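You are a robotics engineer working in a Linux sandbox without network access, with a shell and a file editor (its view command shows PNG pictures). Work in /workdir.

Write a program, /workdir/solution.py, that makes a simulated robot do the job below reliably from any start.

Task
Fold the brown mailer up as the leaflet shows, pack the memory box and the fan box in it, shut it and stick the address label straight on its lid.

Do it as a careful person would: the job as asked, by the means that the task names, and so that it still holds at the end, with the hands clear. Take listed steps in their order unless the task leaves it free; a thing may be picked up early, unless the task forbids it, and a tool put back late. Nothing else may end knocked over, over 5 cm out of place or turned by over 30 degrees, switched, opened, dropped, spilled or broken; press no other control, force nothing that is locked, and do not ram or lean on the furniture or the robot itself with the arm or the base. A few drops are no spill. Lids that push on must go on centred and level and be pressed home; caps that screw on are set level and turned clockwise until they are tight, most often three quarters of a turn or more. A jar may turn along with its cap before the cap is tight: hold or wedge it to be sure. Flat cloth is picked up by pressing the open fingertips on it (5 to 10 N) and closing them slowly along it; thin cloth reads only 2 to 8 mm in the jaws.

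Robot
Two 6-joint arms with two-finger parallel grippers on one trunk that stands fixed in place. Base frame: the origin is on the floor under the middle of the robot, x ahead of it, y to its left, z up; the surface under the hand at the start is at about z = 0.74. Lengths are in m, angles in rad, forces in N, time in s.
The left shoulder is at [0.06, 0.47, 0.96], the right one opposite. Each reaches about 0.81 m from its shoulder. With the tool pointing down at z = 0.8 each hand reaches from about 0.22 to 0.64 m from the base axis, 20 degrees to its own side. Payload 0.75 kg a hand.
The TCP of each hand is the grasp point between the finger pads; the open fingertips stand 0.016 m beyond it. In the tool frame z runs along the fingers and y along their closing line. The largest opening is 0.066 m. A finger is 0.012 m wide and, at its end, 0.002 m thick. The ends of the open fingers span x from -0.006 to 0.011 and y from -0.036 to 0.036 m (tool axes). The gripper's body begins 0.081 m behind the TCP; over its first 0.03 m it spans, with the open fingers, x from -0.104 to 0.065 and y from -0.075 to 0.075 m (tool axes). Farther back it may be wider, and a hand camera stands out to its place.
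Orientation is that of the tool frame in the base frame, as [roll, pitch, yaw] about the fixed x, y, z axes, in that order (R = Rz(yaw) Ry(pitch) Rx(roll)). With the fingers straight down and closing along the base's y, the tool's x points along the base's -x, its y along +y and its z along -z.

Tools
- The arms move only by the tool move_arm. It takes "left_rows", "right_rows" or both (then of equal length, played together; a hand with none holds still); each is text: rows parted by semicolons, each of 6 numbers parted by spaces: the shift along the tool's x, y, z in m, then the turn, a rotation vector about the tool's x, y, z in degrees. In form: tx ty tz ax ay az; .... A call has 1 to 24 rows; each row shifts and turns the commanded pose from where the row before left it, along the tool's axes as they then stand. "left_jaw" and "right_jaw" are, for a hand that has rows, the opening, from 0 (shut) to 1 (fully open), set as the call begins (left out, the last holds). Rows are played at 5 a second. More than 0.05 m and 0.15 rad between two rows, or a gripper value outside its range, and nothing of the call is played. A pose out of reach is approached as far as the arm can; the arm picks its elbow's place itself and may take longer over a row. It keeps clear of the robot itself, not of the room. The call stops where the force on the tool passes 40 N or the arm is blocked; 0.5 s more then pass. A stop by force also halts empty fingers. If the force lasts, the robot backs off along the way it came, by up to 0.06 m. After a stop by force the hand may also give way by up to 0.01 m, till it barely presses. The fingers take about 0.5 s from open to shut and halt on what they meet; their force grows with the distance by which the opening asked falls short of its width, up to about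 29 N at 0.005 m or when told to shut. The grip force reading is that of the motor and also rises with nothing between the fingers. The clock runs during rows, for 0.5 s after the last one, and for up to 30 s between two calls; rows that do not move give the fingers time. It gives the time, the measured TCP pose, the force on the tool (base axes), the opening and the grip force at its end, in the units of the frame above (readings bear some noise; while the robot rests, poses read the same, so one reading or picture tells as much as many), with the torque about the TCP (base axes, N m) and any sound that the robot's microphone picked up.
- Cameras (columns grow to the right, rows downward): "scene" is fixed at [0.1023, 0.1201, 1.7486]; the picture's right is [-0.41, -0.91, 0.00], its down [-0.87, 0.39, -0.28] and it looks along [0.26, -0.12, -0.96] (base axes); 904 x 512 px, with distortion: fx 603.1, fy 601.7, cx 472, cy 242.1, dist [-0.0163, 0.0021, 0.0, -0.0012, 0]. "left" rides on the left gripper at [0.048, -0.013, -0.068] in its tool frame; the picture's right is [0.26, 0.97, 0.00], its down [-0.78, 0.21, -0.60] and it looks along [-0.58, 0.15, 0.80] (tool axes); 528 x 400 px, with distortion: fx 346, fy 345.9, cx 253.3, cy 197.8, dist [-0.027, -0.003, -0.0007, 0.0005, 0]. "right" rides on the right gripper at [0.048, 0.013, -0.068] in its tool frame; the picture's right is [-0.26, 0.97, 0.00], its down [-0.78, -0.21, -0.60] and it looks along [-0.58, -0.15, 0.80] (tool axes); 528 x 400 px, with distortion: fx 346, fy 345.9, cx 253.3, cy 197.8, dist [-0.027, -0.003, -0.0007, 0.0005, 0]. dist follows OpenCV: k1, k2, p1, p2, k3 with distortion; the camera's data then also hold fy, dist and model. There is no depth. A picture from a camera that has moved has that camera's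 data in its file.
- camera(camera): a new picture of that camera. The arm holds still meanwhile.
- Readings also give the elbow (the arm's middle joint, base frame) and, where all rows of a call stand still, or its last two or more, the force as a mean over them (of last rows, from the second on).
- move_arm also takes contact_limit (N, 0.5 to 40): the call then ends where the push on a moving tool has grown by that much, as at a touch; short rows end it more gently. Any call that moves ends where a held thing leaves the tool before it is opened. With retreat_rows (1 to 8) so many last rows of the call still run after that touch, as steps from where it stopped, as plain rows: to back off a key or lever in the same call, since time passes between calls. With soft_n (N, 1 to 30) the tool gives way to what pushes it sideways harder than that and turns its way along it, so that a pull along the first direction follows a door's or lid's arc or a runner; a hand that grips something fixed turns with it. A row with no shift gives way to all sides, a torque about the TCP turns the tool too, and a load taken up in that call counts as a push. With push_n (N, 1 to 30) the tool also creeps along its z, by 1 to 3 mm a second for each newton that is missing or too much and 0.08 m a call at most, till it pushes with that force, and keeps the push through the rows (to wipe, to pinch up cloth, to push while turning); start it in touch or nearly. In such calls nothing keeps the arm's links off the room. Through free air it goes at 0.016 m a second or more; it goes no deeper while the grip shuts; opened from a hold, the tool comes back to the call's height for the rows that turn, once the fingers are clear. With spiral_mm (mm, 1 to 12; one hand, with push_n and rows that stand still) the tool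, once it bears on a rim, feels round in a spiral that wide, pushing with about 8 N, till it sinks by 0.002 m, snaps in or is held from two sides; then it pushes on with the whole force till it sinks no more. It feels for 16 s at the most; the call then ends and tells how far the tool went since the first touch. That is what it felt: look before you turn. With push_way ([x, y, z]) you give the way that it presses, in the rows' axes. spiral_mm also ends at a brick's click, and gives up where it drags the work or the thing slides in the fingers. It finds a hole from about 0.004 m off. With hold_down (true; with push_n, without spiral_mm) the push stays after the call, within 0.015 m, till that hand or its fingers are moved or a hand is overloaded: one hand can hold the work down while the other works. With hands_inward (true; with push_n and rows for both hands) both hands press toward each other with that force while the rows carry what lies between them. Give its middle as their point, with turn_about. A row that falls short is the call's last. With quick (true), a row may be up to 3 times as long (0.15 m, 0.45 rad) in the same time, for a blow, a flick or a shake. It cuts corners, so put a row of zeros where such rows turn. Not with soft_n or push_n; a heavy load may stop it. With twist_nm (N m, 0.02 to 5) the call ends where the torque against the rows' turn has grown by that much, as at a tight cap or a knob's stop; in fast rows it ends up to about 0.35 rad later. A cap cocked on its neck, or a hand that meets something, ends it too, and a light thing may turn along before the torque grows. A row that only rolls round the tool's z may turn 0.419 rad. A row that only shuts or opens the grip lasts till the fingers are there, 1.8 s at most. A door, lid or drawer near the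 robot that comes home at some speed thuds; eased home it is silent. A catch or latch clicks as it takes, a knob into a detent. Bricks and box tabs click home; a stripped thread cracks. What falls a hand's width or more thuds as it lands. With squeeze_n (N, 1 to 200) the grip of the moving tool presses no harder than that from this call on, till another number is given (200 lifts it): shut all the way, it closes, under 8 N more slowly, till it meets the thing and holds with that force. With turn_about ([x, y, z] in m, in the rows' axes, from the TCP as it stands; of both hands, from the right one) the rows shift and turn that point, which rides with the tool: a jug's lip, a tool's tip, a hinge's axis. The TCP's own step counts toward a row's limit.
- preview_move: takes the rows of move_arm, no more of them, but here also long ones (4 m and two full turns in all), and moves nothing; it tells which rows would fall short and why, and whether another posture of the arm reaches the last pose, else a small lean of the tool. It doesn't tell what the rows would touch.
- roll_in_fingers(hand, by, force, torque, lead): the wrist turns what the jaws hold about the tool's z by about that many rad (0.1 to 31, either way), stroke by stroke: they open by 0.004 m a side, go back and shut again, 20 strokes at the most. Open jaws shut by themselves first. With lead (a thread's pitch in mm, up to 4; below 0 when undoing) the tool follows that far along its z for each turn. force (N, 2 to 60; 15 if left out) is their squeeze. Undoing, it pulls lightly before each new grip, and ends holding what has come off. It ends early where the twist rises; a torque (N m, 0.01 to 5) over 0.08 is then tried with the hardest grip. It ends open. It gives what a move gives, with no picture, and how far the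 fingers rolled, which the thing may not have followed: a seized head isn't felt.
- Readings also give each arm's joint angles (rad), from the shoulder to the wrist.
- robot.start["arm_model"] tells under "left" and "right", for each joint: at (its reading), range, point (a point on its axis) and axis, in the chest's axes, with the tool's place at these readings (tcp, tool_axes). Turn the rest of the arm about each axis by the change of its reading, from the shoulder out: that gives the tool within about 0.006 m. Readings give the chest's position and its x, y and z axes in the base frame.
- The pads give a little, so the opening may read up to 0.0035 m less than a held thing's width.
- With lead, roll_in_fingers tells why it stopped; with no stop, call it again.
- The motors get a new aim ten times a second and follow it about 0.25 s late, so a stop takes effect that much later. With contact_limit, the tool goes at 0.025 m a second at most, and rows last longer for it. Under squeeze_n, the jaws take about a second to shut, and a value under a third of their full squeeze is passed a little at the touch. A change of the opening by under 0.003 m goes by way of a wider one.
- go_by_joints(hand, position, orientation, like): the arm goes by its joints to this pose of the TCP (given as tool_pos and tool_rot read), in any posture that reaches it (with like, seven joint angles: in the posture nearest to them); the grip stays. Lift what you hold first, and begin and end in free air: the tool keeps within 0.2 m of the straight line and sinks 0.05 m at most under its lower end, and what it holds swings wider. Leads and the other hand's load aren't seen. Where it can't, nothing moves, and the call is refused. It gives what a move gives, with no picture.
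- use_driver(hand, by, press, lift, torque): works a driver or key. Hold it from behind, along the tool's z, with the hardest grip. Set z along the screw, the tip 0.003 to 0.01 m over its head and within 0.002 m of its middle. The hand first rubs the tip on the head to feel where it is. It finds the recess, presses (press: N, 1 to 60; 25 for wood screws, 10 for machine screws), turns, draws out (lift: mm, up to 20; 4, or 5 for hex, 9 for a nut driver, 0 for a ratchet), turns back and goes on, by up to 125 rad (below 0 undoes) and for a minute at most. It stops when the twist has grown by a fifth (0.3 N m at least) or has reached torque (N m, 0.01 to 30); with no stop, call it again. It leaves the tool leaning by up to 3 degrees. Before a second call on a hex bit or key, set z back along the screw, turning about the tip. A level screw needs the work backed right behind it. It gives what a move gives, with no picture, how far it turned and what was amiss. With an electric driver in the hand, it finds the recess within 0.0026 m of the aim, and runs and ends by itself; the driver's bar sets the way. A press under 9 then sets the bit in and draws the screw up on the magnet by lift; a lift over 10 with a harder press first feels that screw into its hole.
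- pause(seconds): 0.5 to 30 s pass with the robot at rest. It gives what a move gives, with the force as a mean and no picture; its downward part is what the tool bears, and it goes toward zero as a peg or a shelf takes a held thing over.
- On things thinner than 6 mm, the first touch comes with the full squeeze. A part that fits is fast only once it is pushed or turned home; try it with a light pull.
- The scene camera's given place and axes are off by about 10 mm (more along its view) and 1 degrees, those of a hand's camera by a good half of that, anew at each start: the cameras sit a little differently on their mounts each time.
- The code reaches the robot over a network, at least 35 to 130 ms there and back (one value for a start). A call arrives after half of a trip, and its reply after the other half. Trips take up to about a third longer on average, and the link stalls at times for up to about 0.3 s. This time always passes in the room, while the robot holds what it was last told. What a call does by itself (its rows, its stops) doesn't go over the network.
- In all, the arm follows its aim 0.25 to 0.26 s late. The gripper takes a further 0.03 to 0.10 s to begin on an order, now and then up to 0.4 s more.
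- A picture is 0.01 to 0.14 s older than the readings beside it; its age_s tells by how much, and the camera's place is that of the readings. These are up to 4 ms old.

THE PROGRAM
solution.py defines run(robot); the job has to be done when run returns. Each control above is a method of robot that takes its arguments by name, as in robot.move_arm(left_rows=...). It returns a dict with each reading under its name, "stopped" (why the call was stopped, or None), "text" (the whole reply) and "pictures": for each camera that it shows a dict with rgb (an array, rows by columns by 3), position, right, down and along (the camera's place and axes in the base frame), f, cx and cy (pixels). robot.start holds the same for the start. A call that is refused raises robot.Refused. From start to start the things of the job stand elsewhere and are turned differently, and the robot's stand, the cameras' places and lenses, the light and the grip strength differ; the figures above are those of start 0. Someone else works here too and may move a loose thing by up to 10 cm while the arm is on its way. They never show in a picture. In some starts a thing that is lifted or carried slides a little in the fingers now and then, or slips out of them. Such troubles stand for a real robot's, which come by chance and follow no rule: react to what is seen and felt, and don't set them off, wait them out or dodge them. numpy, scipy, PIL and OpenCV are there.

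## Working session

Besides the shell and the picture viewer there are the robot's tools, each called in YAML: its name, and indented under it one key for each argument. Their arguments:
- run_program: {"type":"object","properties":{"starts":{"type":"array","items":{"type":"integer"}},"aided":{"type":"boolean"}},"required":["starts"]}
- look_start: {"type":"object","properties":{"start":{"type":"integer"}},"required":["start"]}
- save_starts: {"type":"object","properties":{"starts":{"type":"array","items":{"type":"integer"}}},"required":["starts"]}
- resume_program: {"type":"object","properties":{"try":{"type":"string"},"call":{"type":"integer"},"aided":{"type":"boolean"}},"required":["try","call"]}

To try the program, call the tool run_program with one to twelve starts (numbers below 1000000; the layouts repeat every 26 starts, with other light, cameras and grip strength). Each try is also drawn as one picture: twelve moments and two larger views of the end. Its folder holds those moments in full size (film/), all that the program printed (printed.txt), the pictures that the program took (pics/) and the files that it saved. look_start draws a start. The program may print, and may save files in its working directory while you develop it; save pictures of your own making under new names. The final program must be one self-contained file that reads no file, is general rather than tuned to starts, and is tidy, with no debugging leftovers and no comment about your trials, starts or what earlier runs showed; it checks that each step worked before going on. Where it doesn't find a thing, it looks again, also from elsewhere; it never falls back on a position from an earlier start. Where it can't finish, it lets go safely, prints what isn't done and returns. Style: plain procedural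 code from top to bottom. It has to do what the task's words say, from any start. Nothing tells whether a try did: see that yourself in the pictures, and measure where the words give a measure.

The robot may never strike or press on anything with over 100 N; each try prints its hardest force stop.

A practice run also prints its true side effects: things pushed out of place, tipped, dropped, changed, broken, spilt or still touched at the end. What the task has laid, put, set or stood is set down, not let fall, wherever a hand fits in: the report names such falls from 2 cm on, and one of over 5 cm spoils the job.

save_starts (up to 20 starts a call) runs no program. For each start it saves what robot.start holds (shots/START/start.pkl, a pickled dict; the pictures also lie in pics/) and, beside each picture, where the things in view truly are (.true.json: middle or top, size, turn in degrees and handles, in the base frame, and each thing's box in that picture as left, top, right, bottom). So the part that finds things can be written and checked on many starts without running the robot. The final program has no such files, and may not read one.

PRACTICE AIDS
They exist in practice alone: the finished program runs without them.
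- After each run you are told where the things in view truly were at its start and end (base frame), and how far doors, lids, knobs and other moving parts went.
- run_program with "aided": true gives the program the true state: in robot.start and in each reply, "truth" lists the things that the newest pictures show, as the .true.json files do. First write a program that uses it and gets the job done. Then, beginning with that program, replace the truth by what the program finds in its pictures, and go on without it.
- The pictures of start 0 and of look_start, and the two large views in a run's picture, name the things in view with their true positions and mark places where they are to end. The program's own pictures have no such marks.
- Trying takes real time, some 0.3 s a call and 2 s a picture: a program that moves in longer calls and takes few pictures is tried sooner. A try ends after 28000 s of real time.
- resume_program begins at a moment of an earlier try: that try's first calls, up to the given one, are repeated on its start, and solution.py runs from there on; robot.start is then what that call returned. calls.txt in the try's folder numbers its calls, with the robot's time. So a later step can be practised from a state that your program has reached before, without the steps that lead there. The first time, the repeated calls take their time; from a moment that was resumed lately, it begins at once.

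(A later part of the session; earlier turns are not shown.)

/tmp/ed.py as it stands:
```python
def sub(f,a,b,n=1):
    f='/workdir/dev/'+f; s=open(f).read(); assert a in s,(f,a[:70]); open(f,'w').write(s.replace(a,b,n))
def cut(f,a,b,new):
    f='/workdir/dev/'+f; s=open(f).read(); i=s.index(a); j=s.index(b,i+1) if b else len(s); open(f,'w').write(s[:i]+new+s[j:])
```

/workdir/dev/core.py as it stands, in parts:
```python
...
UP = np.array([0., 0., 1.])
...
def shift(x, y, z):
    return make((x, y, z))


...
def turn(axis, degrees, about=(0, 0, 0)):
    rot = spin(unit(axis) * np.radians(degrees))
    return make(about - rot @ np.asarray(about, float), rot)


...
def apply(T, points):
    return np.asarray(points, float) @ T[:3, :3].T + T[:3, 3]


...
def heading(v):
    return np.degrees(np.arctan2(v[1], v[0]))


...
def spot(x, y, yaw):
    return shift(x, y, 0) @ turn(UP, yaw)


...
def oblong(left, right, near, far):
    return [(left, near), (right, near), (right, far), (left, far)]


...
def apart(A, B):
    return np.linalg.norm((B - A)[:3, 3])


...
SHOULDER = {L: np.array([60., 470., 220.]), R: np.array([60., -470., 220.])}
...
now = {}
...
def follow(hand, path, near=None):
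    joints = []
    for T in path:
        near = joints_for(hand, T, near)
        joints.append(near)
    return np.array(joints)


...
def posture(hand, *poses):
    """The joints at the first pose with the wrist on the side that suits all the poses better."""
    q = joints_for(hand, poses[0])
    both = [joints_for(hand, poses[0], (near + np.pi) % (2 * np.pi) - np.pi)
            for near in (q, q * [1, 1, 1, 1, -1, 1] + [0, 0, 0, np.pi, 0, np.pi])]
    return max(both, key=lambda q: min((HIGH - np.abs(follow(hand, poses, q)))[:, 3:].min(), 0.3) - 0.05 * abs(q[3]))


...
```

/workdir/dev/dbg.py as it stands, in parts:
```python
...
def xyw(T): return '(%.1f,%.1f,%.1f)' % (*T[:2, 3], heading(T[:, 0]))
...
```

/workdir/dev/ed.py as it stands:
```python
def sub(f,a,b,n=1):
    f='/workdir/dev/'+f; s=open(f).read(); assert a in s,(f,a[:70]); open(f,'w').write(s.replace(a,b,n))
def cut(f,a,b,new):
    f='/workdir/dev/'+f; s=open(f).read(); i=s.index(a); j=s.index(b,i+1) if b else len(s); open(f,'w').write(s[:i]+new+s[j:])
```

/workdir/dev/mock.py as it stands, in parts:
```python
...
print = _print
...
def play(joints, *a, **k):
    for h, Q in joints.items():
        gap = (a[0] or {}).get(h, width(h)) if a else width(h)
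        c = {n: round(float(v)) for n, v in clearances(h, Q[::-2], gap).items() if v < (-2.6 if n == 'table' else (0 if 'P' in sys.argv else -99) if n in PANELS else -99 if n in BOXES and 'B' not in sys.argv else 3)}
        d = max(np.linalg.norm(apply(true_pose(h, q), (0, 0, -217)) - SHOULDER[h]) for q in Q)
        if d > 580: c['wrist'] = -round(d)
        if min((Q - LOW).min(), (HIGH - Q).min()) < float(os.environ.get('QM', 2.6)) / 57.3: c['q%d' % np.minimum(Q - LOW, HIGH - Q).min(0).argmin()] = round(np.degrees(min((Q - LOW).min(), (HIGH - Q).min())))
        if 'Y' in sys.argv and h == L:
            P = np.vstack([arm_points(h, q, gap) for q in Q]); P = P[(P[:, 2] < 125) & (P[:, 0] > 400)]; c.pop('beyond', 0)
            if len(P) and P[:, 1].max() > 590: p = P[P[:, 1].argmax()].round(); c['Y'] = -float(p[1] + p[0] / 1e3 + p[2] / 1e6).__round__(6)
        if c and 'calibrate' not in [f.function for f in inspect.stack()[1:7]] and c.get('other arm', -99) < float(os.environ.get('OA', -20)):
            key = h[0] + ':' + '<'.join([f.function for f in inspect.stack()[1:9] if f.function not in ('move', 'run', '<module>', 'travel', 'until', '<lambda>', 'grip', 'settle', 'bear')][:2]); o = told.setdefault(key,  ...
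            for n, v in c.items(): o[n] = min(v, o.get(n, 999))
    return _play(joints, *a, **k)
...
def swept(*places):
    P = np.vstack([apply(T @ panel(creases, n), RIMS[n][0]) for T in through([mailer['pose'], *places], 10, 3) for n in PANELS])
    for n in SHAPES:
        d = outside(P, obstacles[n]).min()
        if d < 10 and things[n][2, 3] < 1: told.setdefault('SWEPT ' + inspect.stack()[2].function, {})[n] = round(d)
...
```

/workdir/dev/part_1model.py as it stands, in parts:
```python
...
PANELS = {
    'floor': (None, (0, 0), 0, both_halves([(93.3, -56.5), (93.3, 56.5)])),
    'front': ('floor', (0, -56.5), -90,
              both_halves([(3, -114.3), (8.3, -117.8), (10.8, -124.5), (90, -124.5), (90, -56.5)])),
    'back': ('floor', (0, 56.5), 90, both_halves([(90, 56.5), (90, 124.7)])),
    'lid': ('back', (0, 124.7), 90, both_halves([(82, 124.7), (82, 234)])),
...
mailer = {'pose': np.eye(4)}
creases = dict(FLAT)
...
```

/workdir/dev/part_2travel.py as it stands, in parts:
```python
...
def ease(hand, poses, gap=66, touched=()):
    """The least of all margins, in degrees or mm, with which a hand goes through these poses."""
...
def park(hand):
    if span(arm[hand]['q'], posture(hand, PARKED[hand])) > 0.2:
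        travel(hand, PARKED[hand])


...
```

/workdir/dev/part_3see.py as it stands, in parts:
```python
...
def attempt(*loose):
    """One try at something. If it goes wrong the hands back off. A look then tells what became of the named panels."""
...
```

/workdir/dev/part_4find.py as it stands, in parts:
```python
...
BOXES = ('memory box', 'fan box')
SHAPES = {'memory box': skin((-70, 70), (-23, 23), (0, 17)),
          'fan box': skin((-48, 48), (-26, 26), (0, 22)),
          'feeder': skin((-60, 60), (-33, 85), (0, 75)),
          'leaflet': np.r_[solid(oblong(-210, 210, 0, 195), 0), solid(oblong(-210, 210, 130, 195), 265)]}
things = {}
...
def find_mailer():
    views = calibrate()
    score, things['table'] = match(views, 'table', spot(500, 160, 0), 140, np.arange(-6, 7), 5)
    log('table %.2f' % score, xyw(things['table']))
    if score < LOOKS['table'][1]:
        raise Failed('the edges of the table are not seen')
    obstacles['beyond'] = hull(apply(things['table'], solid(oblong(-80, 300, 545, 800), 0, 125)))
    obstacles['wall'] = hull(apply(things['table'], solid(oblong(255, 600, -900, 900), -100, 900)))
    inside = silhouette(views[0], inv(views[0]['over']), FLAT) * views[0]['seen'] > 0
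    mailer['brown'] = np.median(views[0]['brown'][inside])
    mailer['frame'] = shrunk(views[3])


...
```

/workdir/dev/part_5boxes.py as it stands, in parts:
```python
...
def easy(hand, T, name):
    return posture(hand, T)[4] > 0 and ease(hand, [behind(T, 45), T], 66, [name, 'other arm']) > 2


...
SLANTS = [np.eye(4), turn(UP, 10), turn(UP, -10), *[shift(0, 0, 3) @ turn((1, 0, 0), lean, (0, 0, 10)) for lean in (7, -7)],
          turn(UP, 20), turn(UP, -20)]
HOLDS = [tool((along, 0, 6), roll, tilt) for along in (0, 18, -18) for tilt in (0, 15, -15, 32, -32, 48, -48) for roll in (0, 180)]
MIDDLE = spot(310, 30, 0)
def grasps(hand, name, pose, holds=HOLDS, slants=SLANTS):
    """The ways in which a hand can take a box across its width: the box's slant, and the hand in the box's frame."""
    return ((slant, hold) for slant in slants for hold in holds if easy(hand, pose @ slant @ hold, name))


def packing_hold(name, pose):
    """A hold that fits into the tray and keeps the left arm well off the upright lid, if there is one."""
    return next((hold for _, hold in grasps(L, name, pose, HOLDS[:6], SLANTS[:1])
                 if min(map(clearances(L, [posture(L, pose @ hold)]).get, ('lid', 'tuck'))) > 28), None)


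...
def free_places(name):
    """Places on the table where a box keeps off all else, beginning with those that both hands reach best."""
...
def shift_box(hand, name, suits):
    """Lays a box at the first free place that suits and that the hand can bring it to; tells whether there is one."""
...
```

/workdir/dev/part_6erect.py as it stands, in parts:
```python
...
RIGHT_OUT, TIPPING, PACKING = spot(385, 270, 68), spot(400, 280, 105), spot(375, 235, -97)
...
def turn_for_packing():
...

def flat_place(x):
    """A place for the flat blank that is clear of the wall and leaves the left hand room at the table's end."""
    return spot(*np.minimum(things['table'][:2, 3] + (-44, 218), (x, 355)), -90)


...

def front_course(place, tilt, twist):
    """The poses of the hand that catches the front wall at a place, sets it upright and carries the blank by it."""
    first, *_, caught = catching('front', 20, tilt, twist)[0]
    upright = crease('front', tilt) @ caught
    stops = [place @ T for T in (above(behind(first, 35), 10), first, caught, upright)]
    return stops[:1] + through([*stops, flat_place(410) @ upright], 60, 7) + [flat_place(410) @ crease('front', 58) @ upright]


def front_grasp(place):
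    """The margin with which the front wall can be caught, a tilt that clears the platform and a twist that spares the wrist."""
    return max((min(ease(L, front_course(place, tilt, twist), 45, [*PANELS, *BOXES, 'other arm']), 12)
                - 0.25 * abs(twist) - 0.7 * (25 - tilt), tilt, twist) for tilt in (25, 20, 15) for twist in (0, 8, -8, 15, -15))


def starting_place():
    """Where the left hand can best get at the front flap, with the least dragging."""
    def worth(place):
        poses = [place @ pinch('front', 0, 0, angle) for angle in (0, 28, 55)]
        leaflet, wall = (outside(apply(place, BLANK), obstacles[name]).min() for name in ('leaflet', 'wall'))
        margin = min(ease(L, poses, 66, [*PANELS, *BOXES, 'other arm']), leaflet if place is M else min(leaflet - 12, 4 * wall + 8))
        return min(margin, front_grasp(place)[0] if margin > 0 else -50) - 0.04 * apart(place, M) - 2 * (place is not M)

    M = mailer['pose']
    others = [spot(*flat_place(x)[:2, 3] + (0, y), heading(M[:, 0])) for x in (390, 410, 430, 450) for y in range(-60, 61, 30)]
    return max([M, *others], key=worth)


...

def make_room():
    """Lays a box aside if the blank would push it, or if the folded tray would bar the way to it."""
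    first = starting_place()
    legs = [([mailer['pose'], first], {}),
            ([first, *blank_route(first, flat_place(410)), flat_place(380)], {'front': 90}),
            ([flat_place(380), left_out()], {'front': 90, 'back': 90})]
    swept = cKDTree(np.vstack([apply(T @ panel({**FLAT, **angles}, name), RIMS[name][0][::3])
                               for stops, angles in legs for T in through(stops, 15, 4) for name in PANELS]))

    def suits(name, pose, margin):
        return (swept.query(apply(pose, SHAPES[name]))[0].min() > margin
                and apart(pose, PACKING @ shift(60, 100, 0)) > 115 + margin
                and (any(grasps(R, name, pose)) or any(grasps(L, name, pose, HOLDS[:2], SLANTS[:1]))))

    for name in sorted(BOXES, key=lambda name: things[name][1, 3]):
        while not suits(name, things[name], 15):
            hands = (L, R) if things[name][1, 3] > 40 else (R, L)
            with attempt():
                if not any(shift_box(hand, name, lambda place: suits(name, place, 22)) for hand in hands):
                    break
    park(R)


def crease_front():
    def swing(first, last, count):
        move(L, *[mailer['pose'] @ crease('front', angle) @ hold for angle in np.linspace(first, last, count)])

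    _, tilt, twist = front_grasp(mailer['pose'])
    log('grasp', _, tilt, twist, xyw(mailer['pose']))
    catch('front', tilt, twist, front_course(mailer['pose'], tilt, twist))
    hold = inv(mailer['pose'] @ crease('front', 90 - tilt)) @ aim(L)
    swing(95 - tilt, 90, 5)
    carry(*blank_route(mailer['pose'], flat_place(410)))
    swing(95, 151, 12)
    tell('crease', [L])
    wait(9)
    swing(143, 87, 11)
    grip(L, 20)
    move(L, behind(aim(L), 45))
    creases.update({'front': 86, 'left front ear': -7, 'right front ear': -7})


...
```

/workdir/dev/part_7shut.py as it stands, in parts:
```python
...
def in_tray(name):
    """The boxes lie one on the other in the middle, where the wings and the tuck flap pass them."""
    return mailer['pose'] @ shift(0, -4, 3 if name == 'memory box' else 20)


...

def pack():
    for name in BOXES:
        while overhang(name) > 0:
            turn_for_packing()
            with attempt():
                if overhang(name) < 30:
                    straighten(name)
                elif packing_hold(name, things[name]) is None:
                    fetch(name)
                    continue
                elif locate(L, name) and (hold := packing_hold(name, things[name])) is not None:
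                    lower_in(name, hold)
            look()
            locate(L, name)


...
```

```bash
cd /workdir/dev && sed -n '/^def crease_back/,$p' part_6erect.py
```

```text
def crease_back():
    """The shut fingers push the lid over by its wing, then bear on the back wall itself."""
    def by_wing(angle):
        steep = max(104.5, angle)
        edge = apply(panel({**creases, 'back': angle}, 'left wing'), (-116, 216.5, 0))
        return mailer['pose'] @ tool(edge + (0, 2.3 - 20 * cos(steep), -20 * sin(steep)), 0, 18, 0)

    def on(u, v, angle):
        return mailer['pose'] @ tool(apply(crease('back', angle), (u, v, 0)) + (0, 2.3, 0), 0, 18, 0)

    hold_down(ON_FLAP)
    first = make(12 * mailer['pose'][:3, 1]) @ by_wing(creases['back'])
    travel(L, above(first, 40), 0)
    move(L, first, *[by_wing(angle) for angle in np.linspace(creases['back'], 142, 20)])
    move(L, on(-70, 175, 142), on(-50, 117, 143), step=12)
    move(L, on(-50, 117, 147), step=2, press=-3 * UP)
    tell('back', [L, R])
    wait(10)
    move(L, on(-50, 117, 140), step=3, press=0 * UP)
    move(L, on(-70, 175, 140), by_wing(140), step=20)
    move(L, *[by_wing(angle) for angle in np.linspace(135, 72, 10)])
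    creases.update({'back': 88, 'left back ear': -14, 'right back ear': -14})
    move(L, behind(aim(L), 50))


def fold_back():
    while creases['back'] < 72:
        with attempt('back', 'left inner'):
            if creases['back'] > 18:
                crease_back()
            elif slope('left inner') > 14:
                start_back()
            else:
                start_flap('left inner')


# ---------------------------------------------------------------- the ears and the side walls

# For each ear: the point that is pushed, and the hand's tilt, heading and roll at each of
# the SWING angles, such that only the fingertips touch the card.
SWING = (-28, 18, 62, 105, 146)
PUSHES = {
    'left front ear': ((-133, -74), (36, 39, 41, 43, 48), (72, 58, 40, 20, 0), (235, 222, 207, 192, 176)),
    'left back ear': ((-133, 74), (43, 45, 43, 42, 41), (-56, -35, -10, 8, 24), (150, 160, 172, 187, 200)),
    'right front ear': ((133, -74), (22, 36, 40, 40, 48), (125, 162, 165, 165, 178), (60, 60, 60, 60, 70)),
    'right back ear': ((133, 74), (50, 50, 50, 48, 41), (225, 210, 180, 150, 123), (160, 138, 102, 82, 80))}


def push_round(name):
    """Pushes an ear so far past square that it springs back to square."""
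    def at(angle):
        tip = apply(panel({**creases, 'front': 90, 'back': 90, name: angle}, name), (*point, -4))
        tilt, toward, roll = (np.interp(angle, SWING, values) for values in turns)
        return mailer['pose'] @ tool(tip, roll, tilt, toward)

    point, *turns = PUSHES[name]
    path = [at(angle) for angle in np.linspace(creases[name] - 14, 149, 20)]
    travel(L, behind(path[0], 60), 0, path)
    move(L, *path, step=15)
    tell(name, [L])
    wait(8)
    move(L, *[at(angle) for angle in np.linspace(149, 68, 8)])
    move(L, behind(aim(L), 70))
    creases[name] = 87


def fold_left_ears():
    for name, place in (('left back ear', flat_place(380)), ('left front ear', left_out())):
        while creases[name] < 72:
            with attempt(name):
                if lies_at(place):
                    hold_down(ON_FLAP)
                    push_round(name)
                else:
                    carry_by_front(1, place)


def nudge_walls():
    """Sets the front and back walls upright, so that their ears lie low enough for the side to roll over them."""
    by_wing = [tool((-128, v, 138), 0, 28, 25) @ shift(0, 33, 0) for v in (108, 57)]
    for wall, gap, first, last in (('back', 66, *by_wing), ('front', 0, *[tool((-60, v, 52), 180) for v in (-98, -61)])):
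        first, last = mailer['pose'] @ first, mailer['pose'] @ last
        travel(L, above(first, 42), gap)
        move(L, first, last, last, step=9)
        move(L, through([first, last], 14, 9)[1], above(first, 42))
        creases[wall] = 88


def side_angles(side, outer, top, inner):
    return {**creases, side + ' outer': outer, side + ' top': top, side + ' inner': inner}


def swing_left_side(hold, *stages):
    move(L, *[mailer['pose'] @ T for T in folding('left inner', hold, *[side_angles(L, *stage) for stage in stages])])


def raise_left_side():
    catch('left inner')
    hold = inv(mailer['pose'] @ panel(side_angles(L, 0, 0, 55), 'left inner')) @ aim(L)
    swing_left_side(hold, (0, 0, 55), (45, 5, 50), (93, 5, 30))
    tell('swung', [L])
    wait(7)
    swing_left_side(hold, (93, 5, 30), (58, 5, 33))
    grip(L, 24)
    move(L, behind(aim(L), 40))
    tell('left', [L])
    creases.update(side_angles(L, 50, 2, 28))


def curl_left_side():
    """The pads cover the inner wall's crease, which is broken already, so that the fresh one below it has to give."""
    hold = bite(-161, -38, 0, -1) @ turn((0, 1, 0), -17)
    T = placed('left inner') @ hold
    travel(L, placed('left inner') @ shift(-92, 0, 0) @ hold, 36)
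    move(L, T, step=15)
    move(L, mailer['pose'] @ panel(side_angles(L, 74, 2, 8), 'left inner') @ hold, step=6, jaw=0)
    grip(L, 0)
    tell('deep', [L])
    swing_left_side(hold, (74, 10, 0), (71, 62, 0))
    tell('curled', [L])
    wait(4)
    swing_left_side(hold, (71, 62, 0), (53, 40, 0))
    grip(L, 36)
    move(L, behind(aim(L), 85))
    tell('left', [L])
    creases.update(side_angles(L, 50, 30, 15))


def fork(side, u, z, outer=90):
    """The hand astride a side wall, leaning with it."""
    return mailer['pose'] @ crease(side + ' outer', outer - 90) @ tool((SIDE[side] * u, 0, z), 90, 12, 90)


def push_over(side):
    """One open finger pushes the side upright, then its inner wall over and down, close to the fold."""
    def against(*angles):
        steep, depth = max(104.5, sum(angles)), 53 if side == L else 36
        u, _, z = apply(panel(side_angles(side, *angles), side + ' inner'), (s * 234, 0, 0))
        return fork(side, s * u - depth * cos(steep) + 21.3, z - depth * sin(steep))

    s, (outer, top, inner) = SIDE[side], [creases[side + part] for part in (' outer', ' top', ' inner')]
    travel(L, behind(against(outer - 9, top, inner), 65), 38)
    move(L, *[against(angle, top, inner) for angle in np.linspace(outer - 9, 90, 10)], step=12)
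    move(L, against(90, 18, inner + 5), step=2, press=-2.5 * s * mailer['pose'][:3, 0])
    tell('upright', [L])
    move(L, *[against(90, angle, inner + 15) for angle in np.linspace(20, 85, 9)], press=0 * UP)
    tell('top', [L])


def roll_side(side):
    """Straddles the side wall's fold, creases it between the fingers, pinches the wall shut and draws the tabs down."""
    outer, curl = creases[side + ' outer'], creases[side + ' top'] + creases[side + ' inner']
    if curl < 80:
        push_over(side)
    else:
        path = [fork(side, 80, 61, angle) for angle in np.linspace(outer, 90, 9)]
        travel(L, behind(path[0], 45), 38, path)
        move(L, *path, step=9)
        tell('again', [L])
    if curl > 25:
        move(L, fork(side, 87, 59), step=4)
        move(L, fork(side, 85, 57), fork(side, 85, 46), step=2, jaw=21)
        tell('narrow', [L])
        wait(3)
    move(L, fork(side, 77, 48), fork(side, 77, 21), step=4, jaw=38)
    tell('forked', [L])
    now['clicks'] = 0
    creases.update(side_angles(side, 50, 55, 65))
    move(L, fork(side, 90, 23), step=3, jaw=0)
    for u, squeeze in ((91, 15), (92, 20)):
        grip(L, 0, squeeze_n=200)
        tell('pinched', [L])
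        grip(L, 0, squeeze_n=squeeze)
        move(L, fork(side, u, 13), step=2, press=-14 * UP)
        tell('drawn', [L])
        if now['clicks'] >= 2:
            break
        if squeeze < 20:
            move(L, aim(L), fork(side, 90, 24), step=4, jaw=15, press=0 * UP)
    move(L, aim(L), aim(L), jaw=45, squeeze_n=200, press=0 * UP)
    move(L, behind(aim(L), 85))
    if now['clicks']:
        creases.update(side_angles(side, 90, 90, 90))


def stands(side):
    """A side wall whose tabs have not caught springs open again."""
    return creases[side + ' outer'] > 80 and creases[side + ' top'] > 45


def press_home(side):
    """Bears on the side wall above its two tabs, unless both have been heard to click."""
    creases.update({**side_angles(side, 90, 93, 87), side + ' front ear': 90, side + ' back ear': 90, 'front': 86})
    while now['clicks'] < 2:
        with attempt():
            T = mailer['pose'] @ tool((SIDE[side] * 88, -8, 71), 90 - 90 * SIDE[side])
            travel(L, above(T, 30), 58)
            settle(L, above(T, 9))
            move(L, above(aim(L), -9), step=3)
            bear(L, 22)
            tell('home', [L])
            move(L, above(T, 30), step=8, press=0 * UP)
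            break


def fold_left_side():
    while not stands(L):
        with attempt('left outer', 'left inner'):
            if not lies_at(left_out()):
                carry_by_front(1, left_out())
                continue
            hold_down(ON_FLAP)
            if creases['left top'] > 20:
                roll_side(L)
            elif creases['left outer'] > 30:
                curl_left_side()
            elif slope('left inner') > 14:
                nudge_walls()
                raise_left_side()
            else:
                start_flap('left inner')
    press_home(L)


def fold_right_ears():
    for name in ('right back ear', 'right front ear'):
        while creases[name] < 72:
            turn_right_side_out()
            with attempt(name):
                hold_down(ON_LEFT_WALL)
                push_round(name)


def tip_over():
    """Stands the tray on its open side, so that the table folds that side's outer wall."""
    take_left_wall()
    carry(TIPPING)
    hold = inv(TIPPING) @ aim(L)
    path = [above(TIPPING @ crease('right outer', -angle) @ hold, 2 + angle / 8) for angle in np.linspace(0, 93, 17)]
    move(L, *path)
    tell('tipped', [L])
    wait(7)
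    move(L, *path[::-1], TIPPING @ hold)
    carry(RIGHT_OUT)
    leave_left_wall()
    creases['right outer'] = 42


def fold_right_side():
    while not stands(R):
        turn_right_side_out()
        with attempt('right outer', 'right inner', 'right wing'):
            if creases['right outer'] > 26:
                hold_down(ON_LEFT_WALL)
                roll_side(R)
            else:
                tip_over()
    press_home(R)
```

```bash
cd /workdir/dev && grep -n "RIGHT_OUT" part_*.py | cut -c1-150; sed -n '96,$p' part_7shut.py
```

```text
part_6erect.py:6:RIGHT_OUT, TIPPING, PACKING = spot(385, 270, 68), spot(400, 280, 105), spot(375, 235, -97)
part_6erect.py:92:    while not lies_at(RIGHT_OUT):
part_6erect.py:96:            places = [mailer['pose'], *[spot(440, 350, via) for via in (210, 150) if via < yaw], RIGHT_OUT]
part_6erect.py:97:            carry(*[above(T, 4) for T in places], RIGHT_OUT)
part_6erect.py:553:    carry(RIGHT_OUT)

    s, name = SIDE[side], side + ' wing'
    lid = placed('lid') @ inv(panel({**FLAT, 'back': 90}, 'lid'))
    path = [at(82 + 46 * cos(a) + 4 * sin(a), 56.5 - 46 * sin(a) + 6 * cos(a))
            for a in np.linspace(min(creases[name], 90) - 20, 90, 11)] + [at(u, 14.5) for u in (70, 55, 37)]
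    travel(L, behind(path[0], 40), 66, path)
    move(L, *path, step=12)
    grip(L, 20)
    tell(name, [L])
    wait(8)
    move(L, at(50, 14.5), step=5)
    grip(L, 66)
    move(L, behind(aim(L), 85), step=10)
    creases[name] = 95


def fold_wing(side, held):
    """The fresh crease is broken in the grip, as a push hard enough for that would turn the tray."""
    s, name = SIDE[side], side + ' wing'
    with attempt(name):
        hold_down(held)
        if creases[name] < 20:
            bend(name, [bite(s * 120, 194, -90 - s * slant, up) for slant in (20, 40, 60) for up in (1, -1)], 65, 1)
        crease_wing(side)


def fold_right_wing():
    while creases['right wing'] < 88:
        turn_right_side_out()
        fold_wing(R, ON_LEFT_WALL)


def hold_beside_lid():
    """The right fingers have to bear on the wall and yet stay out of the wing's way."""
    for _ in range(3):
        let_up()
        hold_down(BY_RIGHT_WALL)
        look()
        if abs(apply(inv(mailer['pose']), where(R)[:3, 3])[0] - BY_RIGHT_WALL[0]) < 3.5:
            return
    raise Failed('the right hand does not come to lie on the wall')


FORK = 50
SHUT = dict.fromkeys(('back', 'lid', 'tuck', 'left wing', 'right wing'), 90.)


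def on_tuck(lid, tuck, reach):
    tip = apply(panel({**creases, 'back': 88, 'lid': lid + 2, 'tuck': tuck}, 'tuck'), (-20, 234 + reach, 0))
    lean = max(-10, lid - np.degrees(np.arccos((reach * sin(tuck) + 2) / FORK)))
    return mailer['pose'] @ tool(tip, 180, lean, 90) @ shift(0, FORK / 2, 0)


def on_lid(lid, lean):
    tip = apply(panel({**creases, 'back': 90, 'lid': lid}, 'lid'), (-20, 191, 0))
    return mailer['pose'] @ tool(tip, 180, lean, 90) @ shift(0, -FORK / 2, 0)


def lid_angle():
    return creases['lid'] + creases['back'] - 90


def lower_lid():
    """The open fingers straddle the fold: one keeps the tuck flap bent in while the other presses the lid down."""
    stages = np.maximum([(-20, creases['tuck'] - 8, 33), (10, 75, 33), (16, 92, 36), (28, 104, 42), (45, 112, 42),
                         (55, 113, 42), (65, 109, 42)], (lid_angle(), 0, 0))
    travel(L, above(on_tuck(*stages[0]), 30), FORK, [on_tuck(*stage) for stage in stages])
    for first, last in zip(stages, stages[1:]):
        move(L, *[on_tuck(*stage) for stage in np.linspace(first, last, 6)], step=12)
        if apart(where(L), on_tuck(*last)) > 17:
            raise Failed('the lid sticks')
        if last[0] > 40:
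            settle(L, on_tuck(*last), 3)
        tell(fmt(last), [L])
    move(L, on_lid(68, 14), step=3, angle=3)
    tell('on lid', [L])


def press_lid():
    move(L, on_lid(80, 0), on_lid(91, -10), step=3, angle=3)
    bear(L, 8)
    tell('down', [L])
    wait(8)
    let_up()
    move(L, above(aim(L), 40), step=5, press=0 * UP)
    creases.update(SHUT)


def is_shut():
    return lid_angle() > 74


def shut():
    while not is_shut():
        if lid_angle() < 25:
            fold_right_wing()
            turn_for_packing()
        if creases['left wing'] < 88:
            fold_wing(L, ON_RIGHT_WALL)
        elif creases['tuck'] < 45 and lid_angle() < 25:
            with attempt('tuck'):
                hold_down(ON_RIGHT_WALL)
                bend('tuck', [bite(-56, 277, toward, up) for toward in (-20, -32, -45) for up in (1, -1)], 100, 7)
        else:
            with attempt('lid', 'tuck'):
                if lid_angle() < 62:
                    hold_beside_lid()
                    lower_lid()
                else:
                    travel(L, above(on_lid(62, 14), 15), FORK)
                press_lid()
    creases.update(SHUT)
```

```bash
cd /workdir/dev && cat > _e.py <<'P'
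from ed import *
f='part_6erect.py'
sub(f, "RIGHT_OUT, TIPPING, PACKING = spot(385, 270, 68), spot(400, 280, 105), spot(375, 235, -97)\n", '''TIPPING, PACKING = spot(400, 280, 105), spot(375, 235, -97)


def flat_place(x):
    """A place for the flat blank that is clear of the wall and leaves the left hand room at the table's end."""
    return spot(*np.minimum(things['table'][:2, 3] + (-44, 218), (x, 355)), -90)


def left_out():
    y = min(things['table'][1, 3] + 186, 290)
    return spot(412, y, heading((412, y, 0) - SHOULDER[L]) - 90)


def right_out():
    return spot(385, 270 if things['table'][0, 3] > 470 else min(things['table'][1, 3] + 172, 270), 68)
''')
s=open(f).read(); i=s.rindex('def flat_place'); j=s.index('def front_course'); s=s[:i]+s[j:]; s=s.replace('RIGHT_OUT','right_out()'); open(f,'w').write(s)
cut(f, 'def front_grasp', 'def starting_place', '''def front_grasp(place):
    """The margin with which the front wall can be caught, a tilt that clears the platform and a twist that spares the wrist."""
    def margin(poses):
        bent = np.degrees(np.abs(follow(L, poses, posture(L, *poses))[:, 4]).min())
        return min(ease(L, poses, 45, [*PANELS, *BOXES, 'other arm']), 2 * bent - 14, 12)

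    return max((margin(front_course(place, tilt, twist)) - 0.25 * abs(twist) - (25 - tilt), tilt, twist)
               for tilt in (25, 20, 15) for twist in (0, 8, -8, 15, -15))


''')
sub(f, 'def make_room', '''def stays_in_reach(name, pose):
    """Whether a hand could still take a box there with the tray standing ready for packing."""
    lying, angles = mailer['pose'], dict(creases)
    mailer['pose'] = PACKING @ shift(10, 5, 0)
    creases.update(dict.fromkeys(PANELS, 90), lid=0, tuck=0)
    found = packing_hold(name, pose) is not None or any(grasps(R, name, pose))
    mailer['pose'] = lying
    creases.update(angles)
    return found


def make_room''')
cut(f, "        return (swept.query", "\n    for name in sorted(BOXES", "        return swept.query(apply(pose, SHAPES[name]))[0].min() > margin and stays_in_reach(name, pose)\n")
f='part_7shut.py'
sub(f, "shift(0, -4, 3 if name == 'memory box' else 20)", "shift(0, -4, 3 + (name != now['lower box']) * SHAPES[now['lower box']][:, 2].max())")
sub(f, '''def pack():
    for name in BOXES:
''', '''def pack():
    turn_for_packing()
    order = sorted(BOXES, key=lambda name: packing_hold(name, things[name]) is None)
    now['lower box'] = order[0]
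    for name in order:
''')
sub('mock.py', "-2.6 if n == 'table'", "-3.6 if n == 'table'")
P
python3 _e.py && cd .. && dev/b - && time dev/m all F X | sed -E 's/grasp ([0-9.-]{3})[0-9]*/\1/; s/370,235,[-0-9]*//g; s/\.0//g' | paste - - | cut -c1-330
```

```text
02:54:13
1  883/ 15 {SWEPT fold_front: {leaflet: 5}, drag: 96, sets: rm310,30,90 lm rf310,30,90 lf }	    ['7.7 25 0 (430,318,-72)']
0  904/ 18 {sets: rf475,-45,90 rm310,30,90 lm rf310,30,90 lf , drag: 67}	    ['9.9 25 0 (430,278,-90)']
3  881/ 18 {drag: 67, sets: rm310,30,90 lm rf310,30,90 lf }	    ['6.9 25 8 (430,308,-98)']
4  879/ 18 {sets: rf295,-30,120 rm355,-105,-150 lf rm310,30,-90 lm , SWEPT fold_front: {leaflet: 8}, drag: 192}	    ['10. 25 0 (430,385,-74)']
2 Failed('it did not work in several tries') {SWEPT crease_front: {memory box: 0}, SWEPT start_back: {memory box: 0}, SWEPT carry_by_front: {memory box: 8}, SWEPT turn_right_side_out: {memory box: -2}, SWEPT tip_over: {memory box: -2}} ['>> Trying again: no hand reaches the memory box']	    ['0.3 15 0 (467,465,-115)']
5  864/ 18 {drag: 30, l:push_round<fold_right_ears: {beyond: -8}, sets: rm310,30,90 lm rf310,30,90 lf , r:take_box<bring_box: {feeder: 2}}	    ['-6. 15 0 (391,228,-90)']
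6  861/ 19 {sets: rm400,-45,-30 lm rf310,30,90 lf , drag: 26}	    ['7.7 25 0 (430,228,-68)']
7  868/ 17 {sets: lm355,15,0 lm rf310,30,90 lf }	    ['10. 25 0 (473,372,-47)']
8  862/ 19 {sets: lm310,15,150 lm rf310,30,90 lf }	    ['9.9 25 0 (467,271,-20)']
9  863/ 19 {sets: lf340,0,30 lf rm310,30,-90 lm , drag: 42, r:take_box<bring_box: {feeder: 1}}	    ['10. 25 0 (430,385,-65)']
10  873/ 14 {sets: rm430,15,60 rf295,30,150 lf rm310,30,90 lm , drag: 31, r:take_box<bring_box: {q5: 3}}	    ['5.1 25 15 (430,385,-106)']
11  844/ 16 {sets: lm430,0,-90 lm lf , drag: 60}	    ['10. 25 0 (430,355,-84)']
12  899/ 17 {drag: 143, sets: rm310,30,90 lm rf310,30,90 lf }	    ['9.9 25 0 (430,308,-87)']
13  850/ 17 {drag: 103, sets: lm rf310,30,90 lf }	    ['7.6 25 8 (430,325,-94)']
14  876/ 16 {SWEPT fold_front: {leaflet: 5}, drag: 110, sets: rm310,30,90 lm rf310,30,90 lf }	    ['7.7 25 0 (430,318,-73)']
15  846/ 16 {sets: rm310,15,150 lm rf310,30,90 lf , drag: 71}	    ['9.6 25 0 (430,368,-85)']
16  881/ 18 {sets: lm340,-90,120 rf385,0,120 lf rm310,30,90 lm }	    ['10. 25 0 (455,312,-78)']
17  833/ 14 {sets: lm rf310,30,90 lf }	    ['5.3 25 8 (418,257,-78)']
18  863/ 15 {sets: rm310,15,150 lm rf310,30,90 lf , drag: 31}	    ['9.9 25 0 (430,338,-84)']
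19  835/ 15 {sets: lm rf310,30,-90 lf }	    ['7.6 25 8 (434,330,-93)']
20  880/ 15 {drag: 90, sets: rm310,30,90 lm rf310,30,90 lf }	    ['7.7 25 0 (430,288,-77)']
21  824/ 13 {sets: lm430,0,-60 lm lf , drag: 79}	    ['7.6 25 8 (430,385,-97)']
23  833/ 15 {drag: 43, sets: lf rm310,30,-90 lm }	    ['7.4 25 8 (430,355,-102)']
22  864/ 19 {sets: rm310,15,150 lm rf310,30,90 lf , drag: 9}	    ['9.5 25 0 (410,278,-58)']
24  879/ 16 {sets: rm355,0,30 lm rf310,30,-90 lf }	    ['7.6 25 8 (417,270,-67)']
25  864/ 17 {drag: 30, sets: rm310,30,90 lm rf310,30,90 lf }	    ['7.7 25 0 (430,258,-95)']
real	3m56.730s
user	7m42.655s
sys	0m2.888s
```

```bash
cd /workdir && echo > /tmp/x.py; dev/m "5 1" F Y | cut -c1-420; dev/b find_things; cat > /tmp/x.py <<'P'
name='memory box'
print({n: xyw(T) for n,T in things.items()}, xyw(mailer['pose']))
for h in (L,R):
  for n in BOXES: print(h, n, [(next(i for i,S in enumerate(SLANTS) if S is a), next(i for i,S in enumerate(HOLDS) if S is b)) for a,b in grasps(h,n,things[n])][:14])
ways=list(grasps(L,name,things[name]))
print([(xyw(p).replace('.0',''), int(packing_hold(name,p) is not None), int(stays_in_reach(name,p)), int(any(easy(L,e@h,name) for _,h in ways for e in (p,p@turn(UP,180))))) for p in free_places(name)][:40])
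P
python3 dev/mock.py 2 F X
```

```text
1  883/ 14 {SWEPT fold_front: {leaflet: 5}, drag: 96, l:catch<start_back: {Y: -603.417122}, l:start_back<fold_back: {Y: -611.595104}, l:catch<raise_left_side: {Y: -605.505099}, l:push_round<fold_right_ears: {Y: -616.401122}, sets: rm310,30,90 lm370,235,-97 rf310,30,90 lf370,235,-97 }
5  864/ 17 {drag: 30, l:catch<start_back: {Y: -601.415121}, l:start_back<fold_back: {Y: -611.58412}, l:catch<raise_left_side: {Y: -605.505099}, sets: rm310,30,90 lm370,235,-97 rf310,30,90 lf370,235,-97 , r:take_box<bring_box: {feeder: 2}}
02:58:36
2 mock ok [] 14 s 4 pics cpu 1 {}
{'table': '(585.0,220.0,0.0)', 'memory box': '(490.0,183.0,59.0)', 'fan box': '(455.0,36.0,28.0)', 'feeder': '(409.0,-125.0,-90.0)', 'leaflet': '(635.0,-30.0,-90.0)'} (467.0,465.0,-115.0)
left memory box [(0, 0), (0, 1), (0, 2), (0, 3), (0, 4), (0, 5), (0, 6), (0, 7), (0, 8), (0, 9), (0, 11), (0, 12), (0, 14), (0, 15)]
left fan box [(0, 6), (0, 34), (0, 35), (2, 2), (2, 3), (2, 6), (2, 7), (2, 20), (2, 21), (2, 24), (2, 25), (2, 30), (2, 31), (2, 34)]
right memory box []
right fan box [(0, 6), (0, 7), (0, 20), (0, 21), (0, 34), (0, 35), (1, 6), (1, 7), (1, 20), (1, 21), (1, 30), (1, 34), (2, 6), (2, 7)]
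[('(355,120,90)', 1, 1, 1), ('(355,135,90)', 1, 1, 1), ('(385,120,60)', 1, 1, 1), ('(370,135,90)', 1, 1, 1), ('(355,150,90)', 1, 0, 1), ('(385,135,60)', 1, 1, 1), ('(385,135,120)', 1, 0, 1), ('(415,105,30)', 1, 1, 1), ('(415,120,30)', 1, 0, 1), ('(385,150,120)', 1, 0, 1), ('(415,135,60)', 1, 0, 1), ('(415,135,30)', 1, 0, 1), ('(415,135,0)', 1, 0, 1), ('(430,120,30)', 1, 0, 1), ('(415,150,30)', 1, 0, 1), ('(415,150,0)', 1, 0, 1), ('(430,135,30)', 1, 0, 1), ('(430,135,0)', 1, 0, 1), ('(445,120,30)', 1, 0, 1), ('(430,150,60)', 1, 0, 1), ('(430,150,30)', 1, 0, 1), ('(430,150,0)', 1, 0, 1), ('(445,135,30)', 1, 0, 1), ('(445,135,0)', 1, 0, 1), ('(445,150,60)', 1, 0, 1), ('(445,150,30)', 1, 0, 1), ('(445,150,0)', 1, 0, 1), ('(460,135,30)', 1, 0, 1), ('(460,135,0)', 1, 0, 1), ('(460,150,30)', 1, 0, 1), ('(460,150,0)', 1, 0, 1), ('(475,135,30)', 1, 0, 1), ('(475,135,0)', 1, 0, 1), ('(475,150,30)', 1, 0, 1), ('(475,150,150)', 1, 0, 1), ('(475,150,0)', 1, 0, 1), ('(490,135,150)', 1, 0, 1), ('(490,135,0)', 1, 0, 1), ('(490,150,30)', 1, 0, 1), ('(490,150,150)', 1, 0, 1)]
```

```bash
cd /workdir/dev && cat > _e.py <<'P'
from ed import *
f='part_6erect.py'
cut(f, "    for name in sorted(BOXES", "    park(R)\n\n\ndef crease_front", '''    def lay_aside(name, farthest):
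        return any(shift_box(hand, name, lambda place: apart(place, MIDDLE) < farthest and suits(name, place, 22))
                   for hand in ((L, R) if things[name][1, 3] > 40 else (R, L)))

    for name, other in permutations(sorted(BOXES, key=lambda name: things[name][1, 3])):
        while not suits(name, things[name], 15):
            with attempt():
                if not lay_aside(name, np.inf) and not lay_aside(other, apart(things[other], MIDDLE) - 30):
                    break
''')
sub('part_4find.py', "oblong(-80, 300, 545, 800)", "oblong(-62, 300, 545, 800)")
P
python3 _e.py && cd .. && dev/b - && echo "print('   ', [l.strip() for l in open('log.txt') if l.startswith('grasp')])" > /tmp/x.py && dev/m "2 5" F X | sed -E 's/grasp ([0-9.-]{3})[0-9]*/\1/; s/370,235,[-0-9]*//g; s/\.0//g' | paste - - | cut -c1-330; grep -h -B6 -A3 "does not reach" runs/068_start93/log.txt | cut -c1-160; grep -h -B1 -A1 "BAD" runs/068_start{110,112,91,92,93,97}/log.txt | cut -c1-150
```

```text
02:59:24
5  865/ 17 {drag: 30, l:push_round<fold_right_ears: {beyond: 0}, sets: rm310,30,90 lm rf310,30,90 lf , r:take_box<bring_box: {feeder: 2}}	    ['-6. 15 0 (391,228,-90)']
2 Failed('it did not work in several tries') {sets: rf385,15,30 lf lm490,183,59 lm490,183,59 lm490,183,59 lm490,183,59 lm490,183,59 lm490,183,59 lm490,183,59 lm490,183,59 , SWEPT crease_front: {memory box: 0}, SWEPT start_back: {memory box: 0}, SWEPT carry_by_front: {memory box: 8}, SWEPT turn_right_side_out: {memory box: -2}, S
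  #323 pinched tips z 3.8 1.2 l(-194,-1,2)e(5,-1,0)F(-7,3,19)w65.4 M(8,1,1)t0
  #324 begun tips z 3.7 4.0 l(-193,-2,4)e(6,-2,-0)F(-5,1,11)w65.1 M(9,1,2)t0
  #325 raised l(-179,-2,30)e(5,-2,-1)F(-2,-6,18)w62.9 M(11,3,2)t0 li=53
#335 look 0.95 1.5s moved (9.8,4.8,1.6) err (-0.1,0.4,-0.0)t0 b=0/-0 li=24/26 
  #340 caught l(-194,-12,39)e(-3,3,0)F(-3,4,-5)w1.8 M(-4,1,-1)t1 lt=7 li=46
NOT ALLOWED left [431.1 534.3  85.1] [ -22.6   39.    84.9 -155.2  -92.6  175.4]
>> Trying again: the left arm does not reach
#352 look 0.93 2.0s moved (10.4,-6.9,1.5) err (-0.5,-0.1,0.3)t0 b=0/-0 li=27/27 
  #356 caught l(-195,-14,39)e(-3,1,0)F(-4,3,-6)w2.1 M(-5,0,-0)t0 lo=4
  #358 pitched l(-193,75,83)e(-2,-0,0)F(3,-10,3)w2.2 M(-3,45,-2)t75 b=71 l=4 lo=-0
  #901 dabbed l(44,-47,77)e(-2,-1,-3)F(-1,-1,-4)w0.1 M(8,3,-0)t0 label(19.5,5.5,0.0)z69 t2
#908 look 0.72 1.1s moved (7.6,2.7,-0.0) err (-0.1,0.2,0.3)t0 l=82/95 t=90/84 lw=90/96 BAD
  #911 seen label 0.92 off(0.0,5.0,-1.0) err (0.0,-0.2,-0.7) z69 t2
--
  #513 tipped l(143,-13,203)e(-3,-5,7)F(-6,-2,21)w12.4 M(111,9,47)t83 l=-16 rfe=88 rbe=87
#524 look 0.88 1.4s moved (1.7,1.5,-0.1) err (0.6,-0.3,0.3)t0 rfe=100/88 ro=39/40 ri=2/1 rw=18/16 BAD
  #533 held r(-80,-3,73)e(-2,-1,-4)F(-5,-2,21)w50.0 l=-4 rbe=82 ro=40 rw=16
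--
  #918 dabbed l(47,-47,79)e(2,-1,-1)F(-1,-1,-5)w0.0 M(-2,-3,1)t0 label(22.5,-1.7,-1.0)z69 t2
#925 look 0.64 1.1s moved (-3.0,-3.2,0.6) err (-1.3,-0.1,-0.3)t0 l=83/96 t=90/84 lw=90/95 BAD
#932 look 0.70 5.4s moved (-2.5,-3.3,0.4) err (-0.9,-0.2,-0.5)t0 l=80/96 t=90/84 lw=90/95 BAD
  #935 seen label 0.90 off(3.0,-1.0,-0.5) err (-0.8,0.3,0.0) z69 t2
--
  #553 right wing l(35,66,129)e(-2,-1,1)F(0,-1,-0)w20.4 rw=161
#563 look 0.54 1.2s moved (0.4,4.5,1.1) err (-0.3,3.3,1.3)t0 l=-2/-9 rw=95 BAD
#569 look 0.71 6.6s moved (-0.4,0.9,0.1) err (-1.1,-0.2,0.3)t0 l=-7/-8 rw=97 
--
  #759 down l(-18,-35,71)e(2,-0,-3)F(2,1,11)w49.7 l=95 t=84
#768 look 0.77 0.8s moved (0.4,-0.4,-0.1) err (-0.1,0.3,0.3)t0 l=126/95 t=90 lw=90/95 rw=90/96 BAD
MARK shut 769 clock 1523 cpu 74 pics 99
--
  #655 down l(-18,-33,74)e(2,1,-1)F(2,0,4)w50.3 l=94 t=85
#665 look 0.84 0.9s moved (-0.5,-0.1,0.2) err (0.3,0.8,0.3)t0 l=121/95 t=90/84 lw=90/96 rw=90/95 BAD
MARK shut 666 clock 1347 cpu 52 pics 88
--
  #769 dabbed l(46,-47,79)e(1,-1,-1)F(-1,0,-5)w0.3 M(6,-0,-0)t0 label(22.6,-0.1,1.0)z69 t2
#775 look 0.91 0.9s moved (6.7,0.2,0.1) err (0.5,0.3,0.3)t0 l=109/96 t=90/84 lw=90/95 BAD
  #778 seen label 0.91 off(2.0,-1.0,0.5) err (-0.4,-0.5,-0.2) z69 t2
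--
  #934 dabbed l(46,-46,79)e(0,0,-1)F(-0,-1,-4)w0.3 M(1,-2,0)t0 label(19.4,-1.4,-1.0)z69 t2
#940 look 0.88 1.2s moved (0.0,-1.8,0.2) err (-1.2,0.5,-0.1)t0 l=116/95 t=90/84 lw=90/95 BAD
  #943 seen label 0.91 off(0.0,-1.0,-0.5) err (-1.0,0.8,0.4) z69 t2
--
  #693 down l(-18,-32,74)e(2,2,-0)F(2,1,4)w49.5 l=92 t=87
#703 look 0.81 0.8s moved (0.2,0.1,-0.3) err (-0.8,-0.6,-0.4)t0 l=75/93 t=93/86 lw=90/95 BAD
MARK shut 704 clock 1472 cpu 63 pics 97
```

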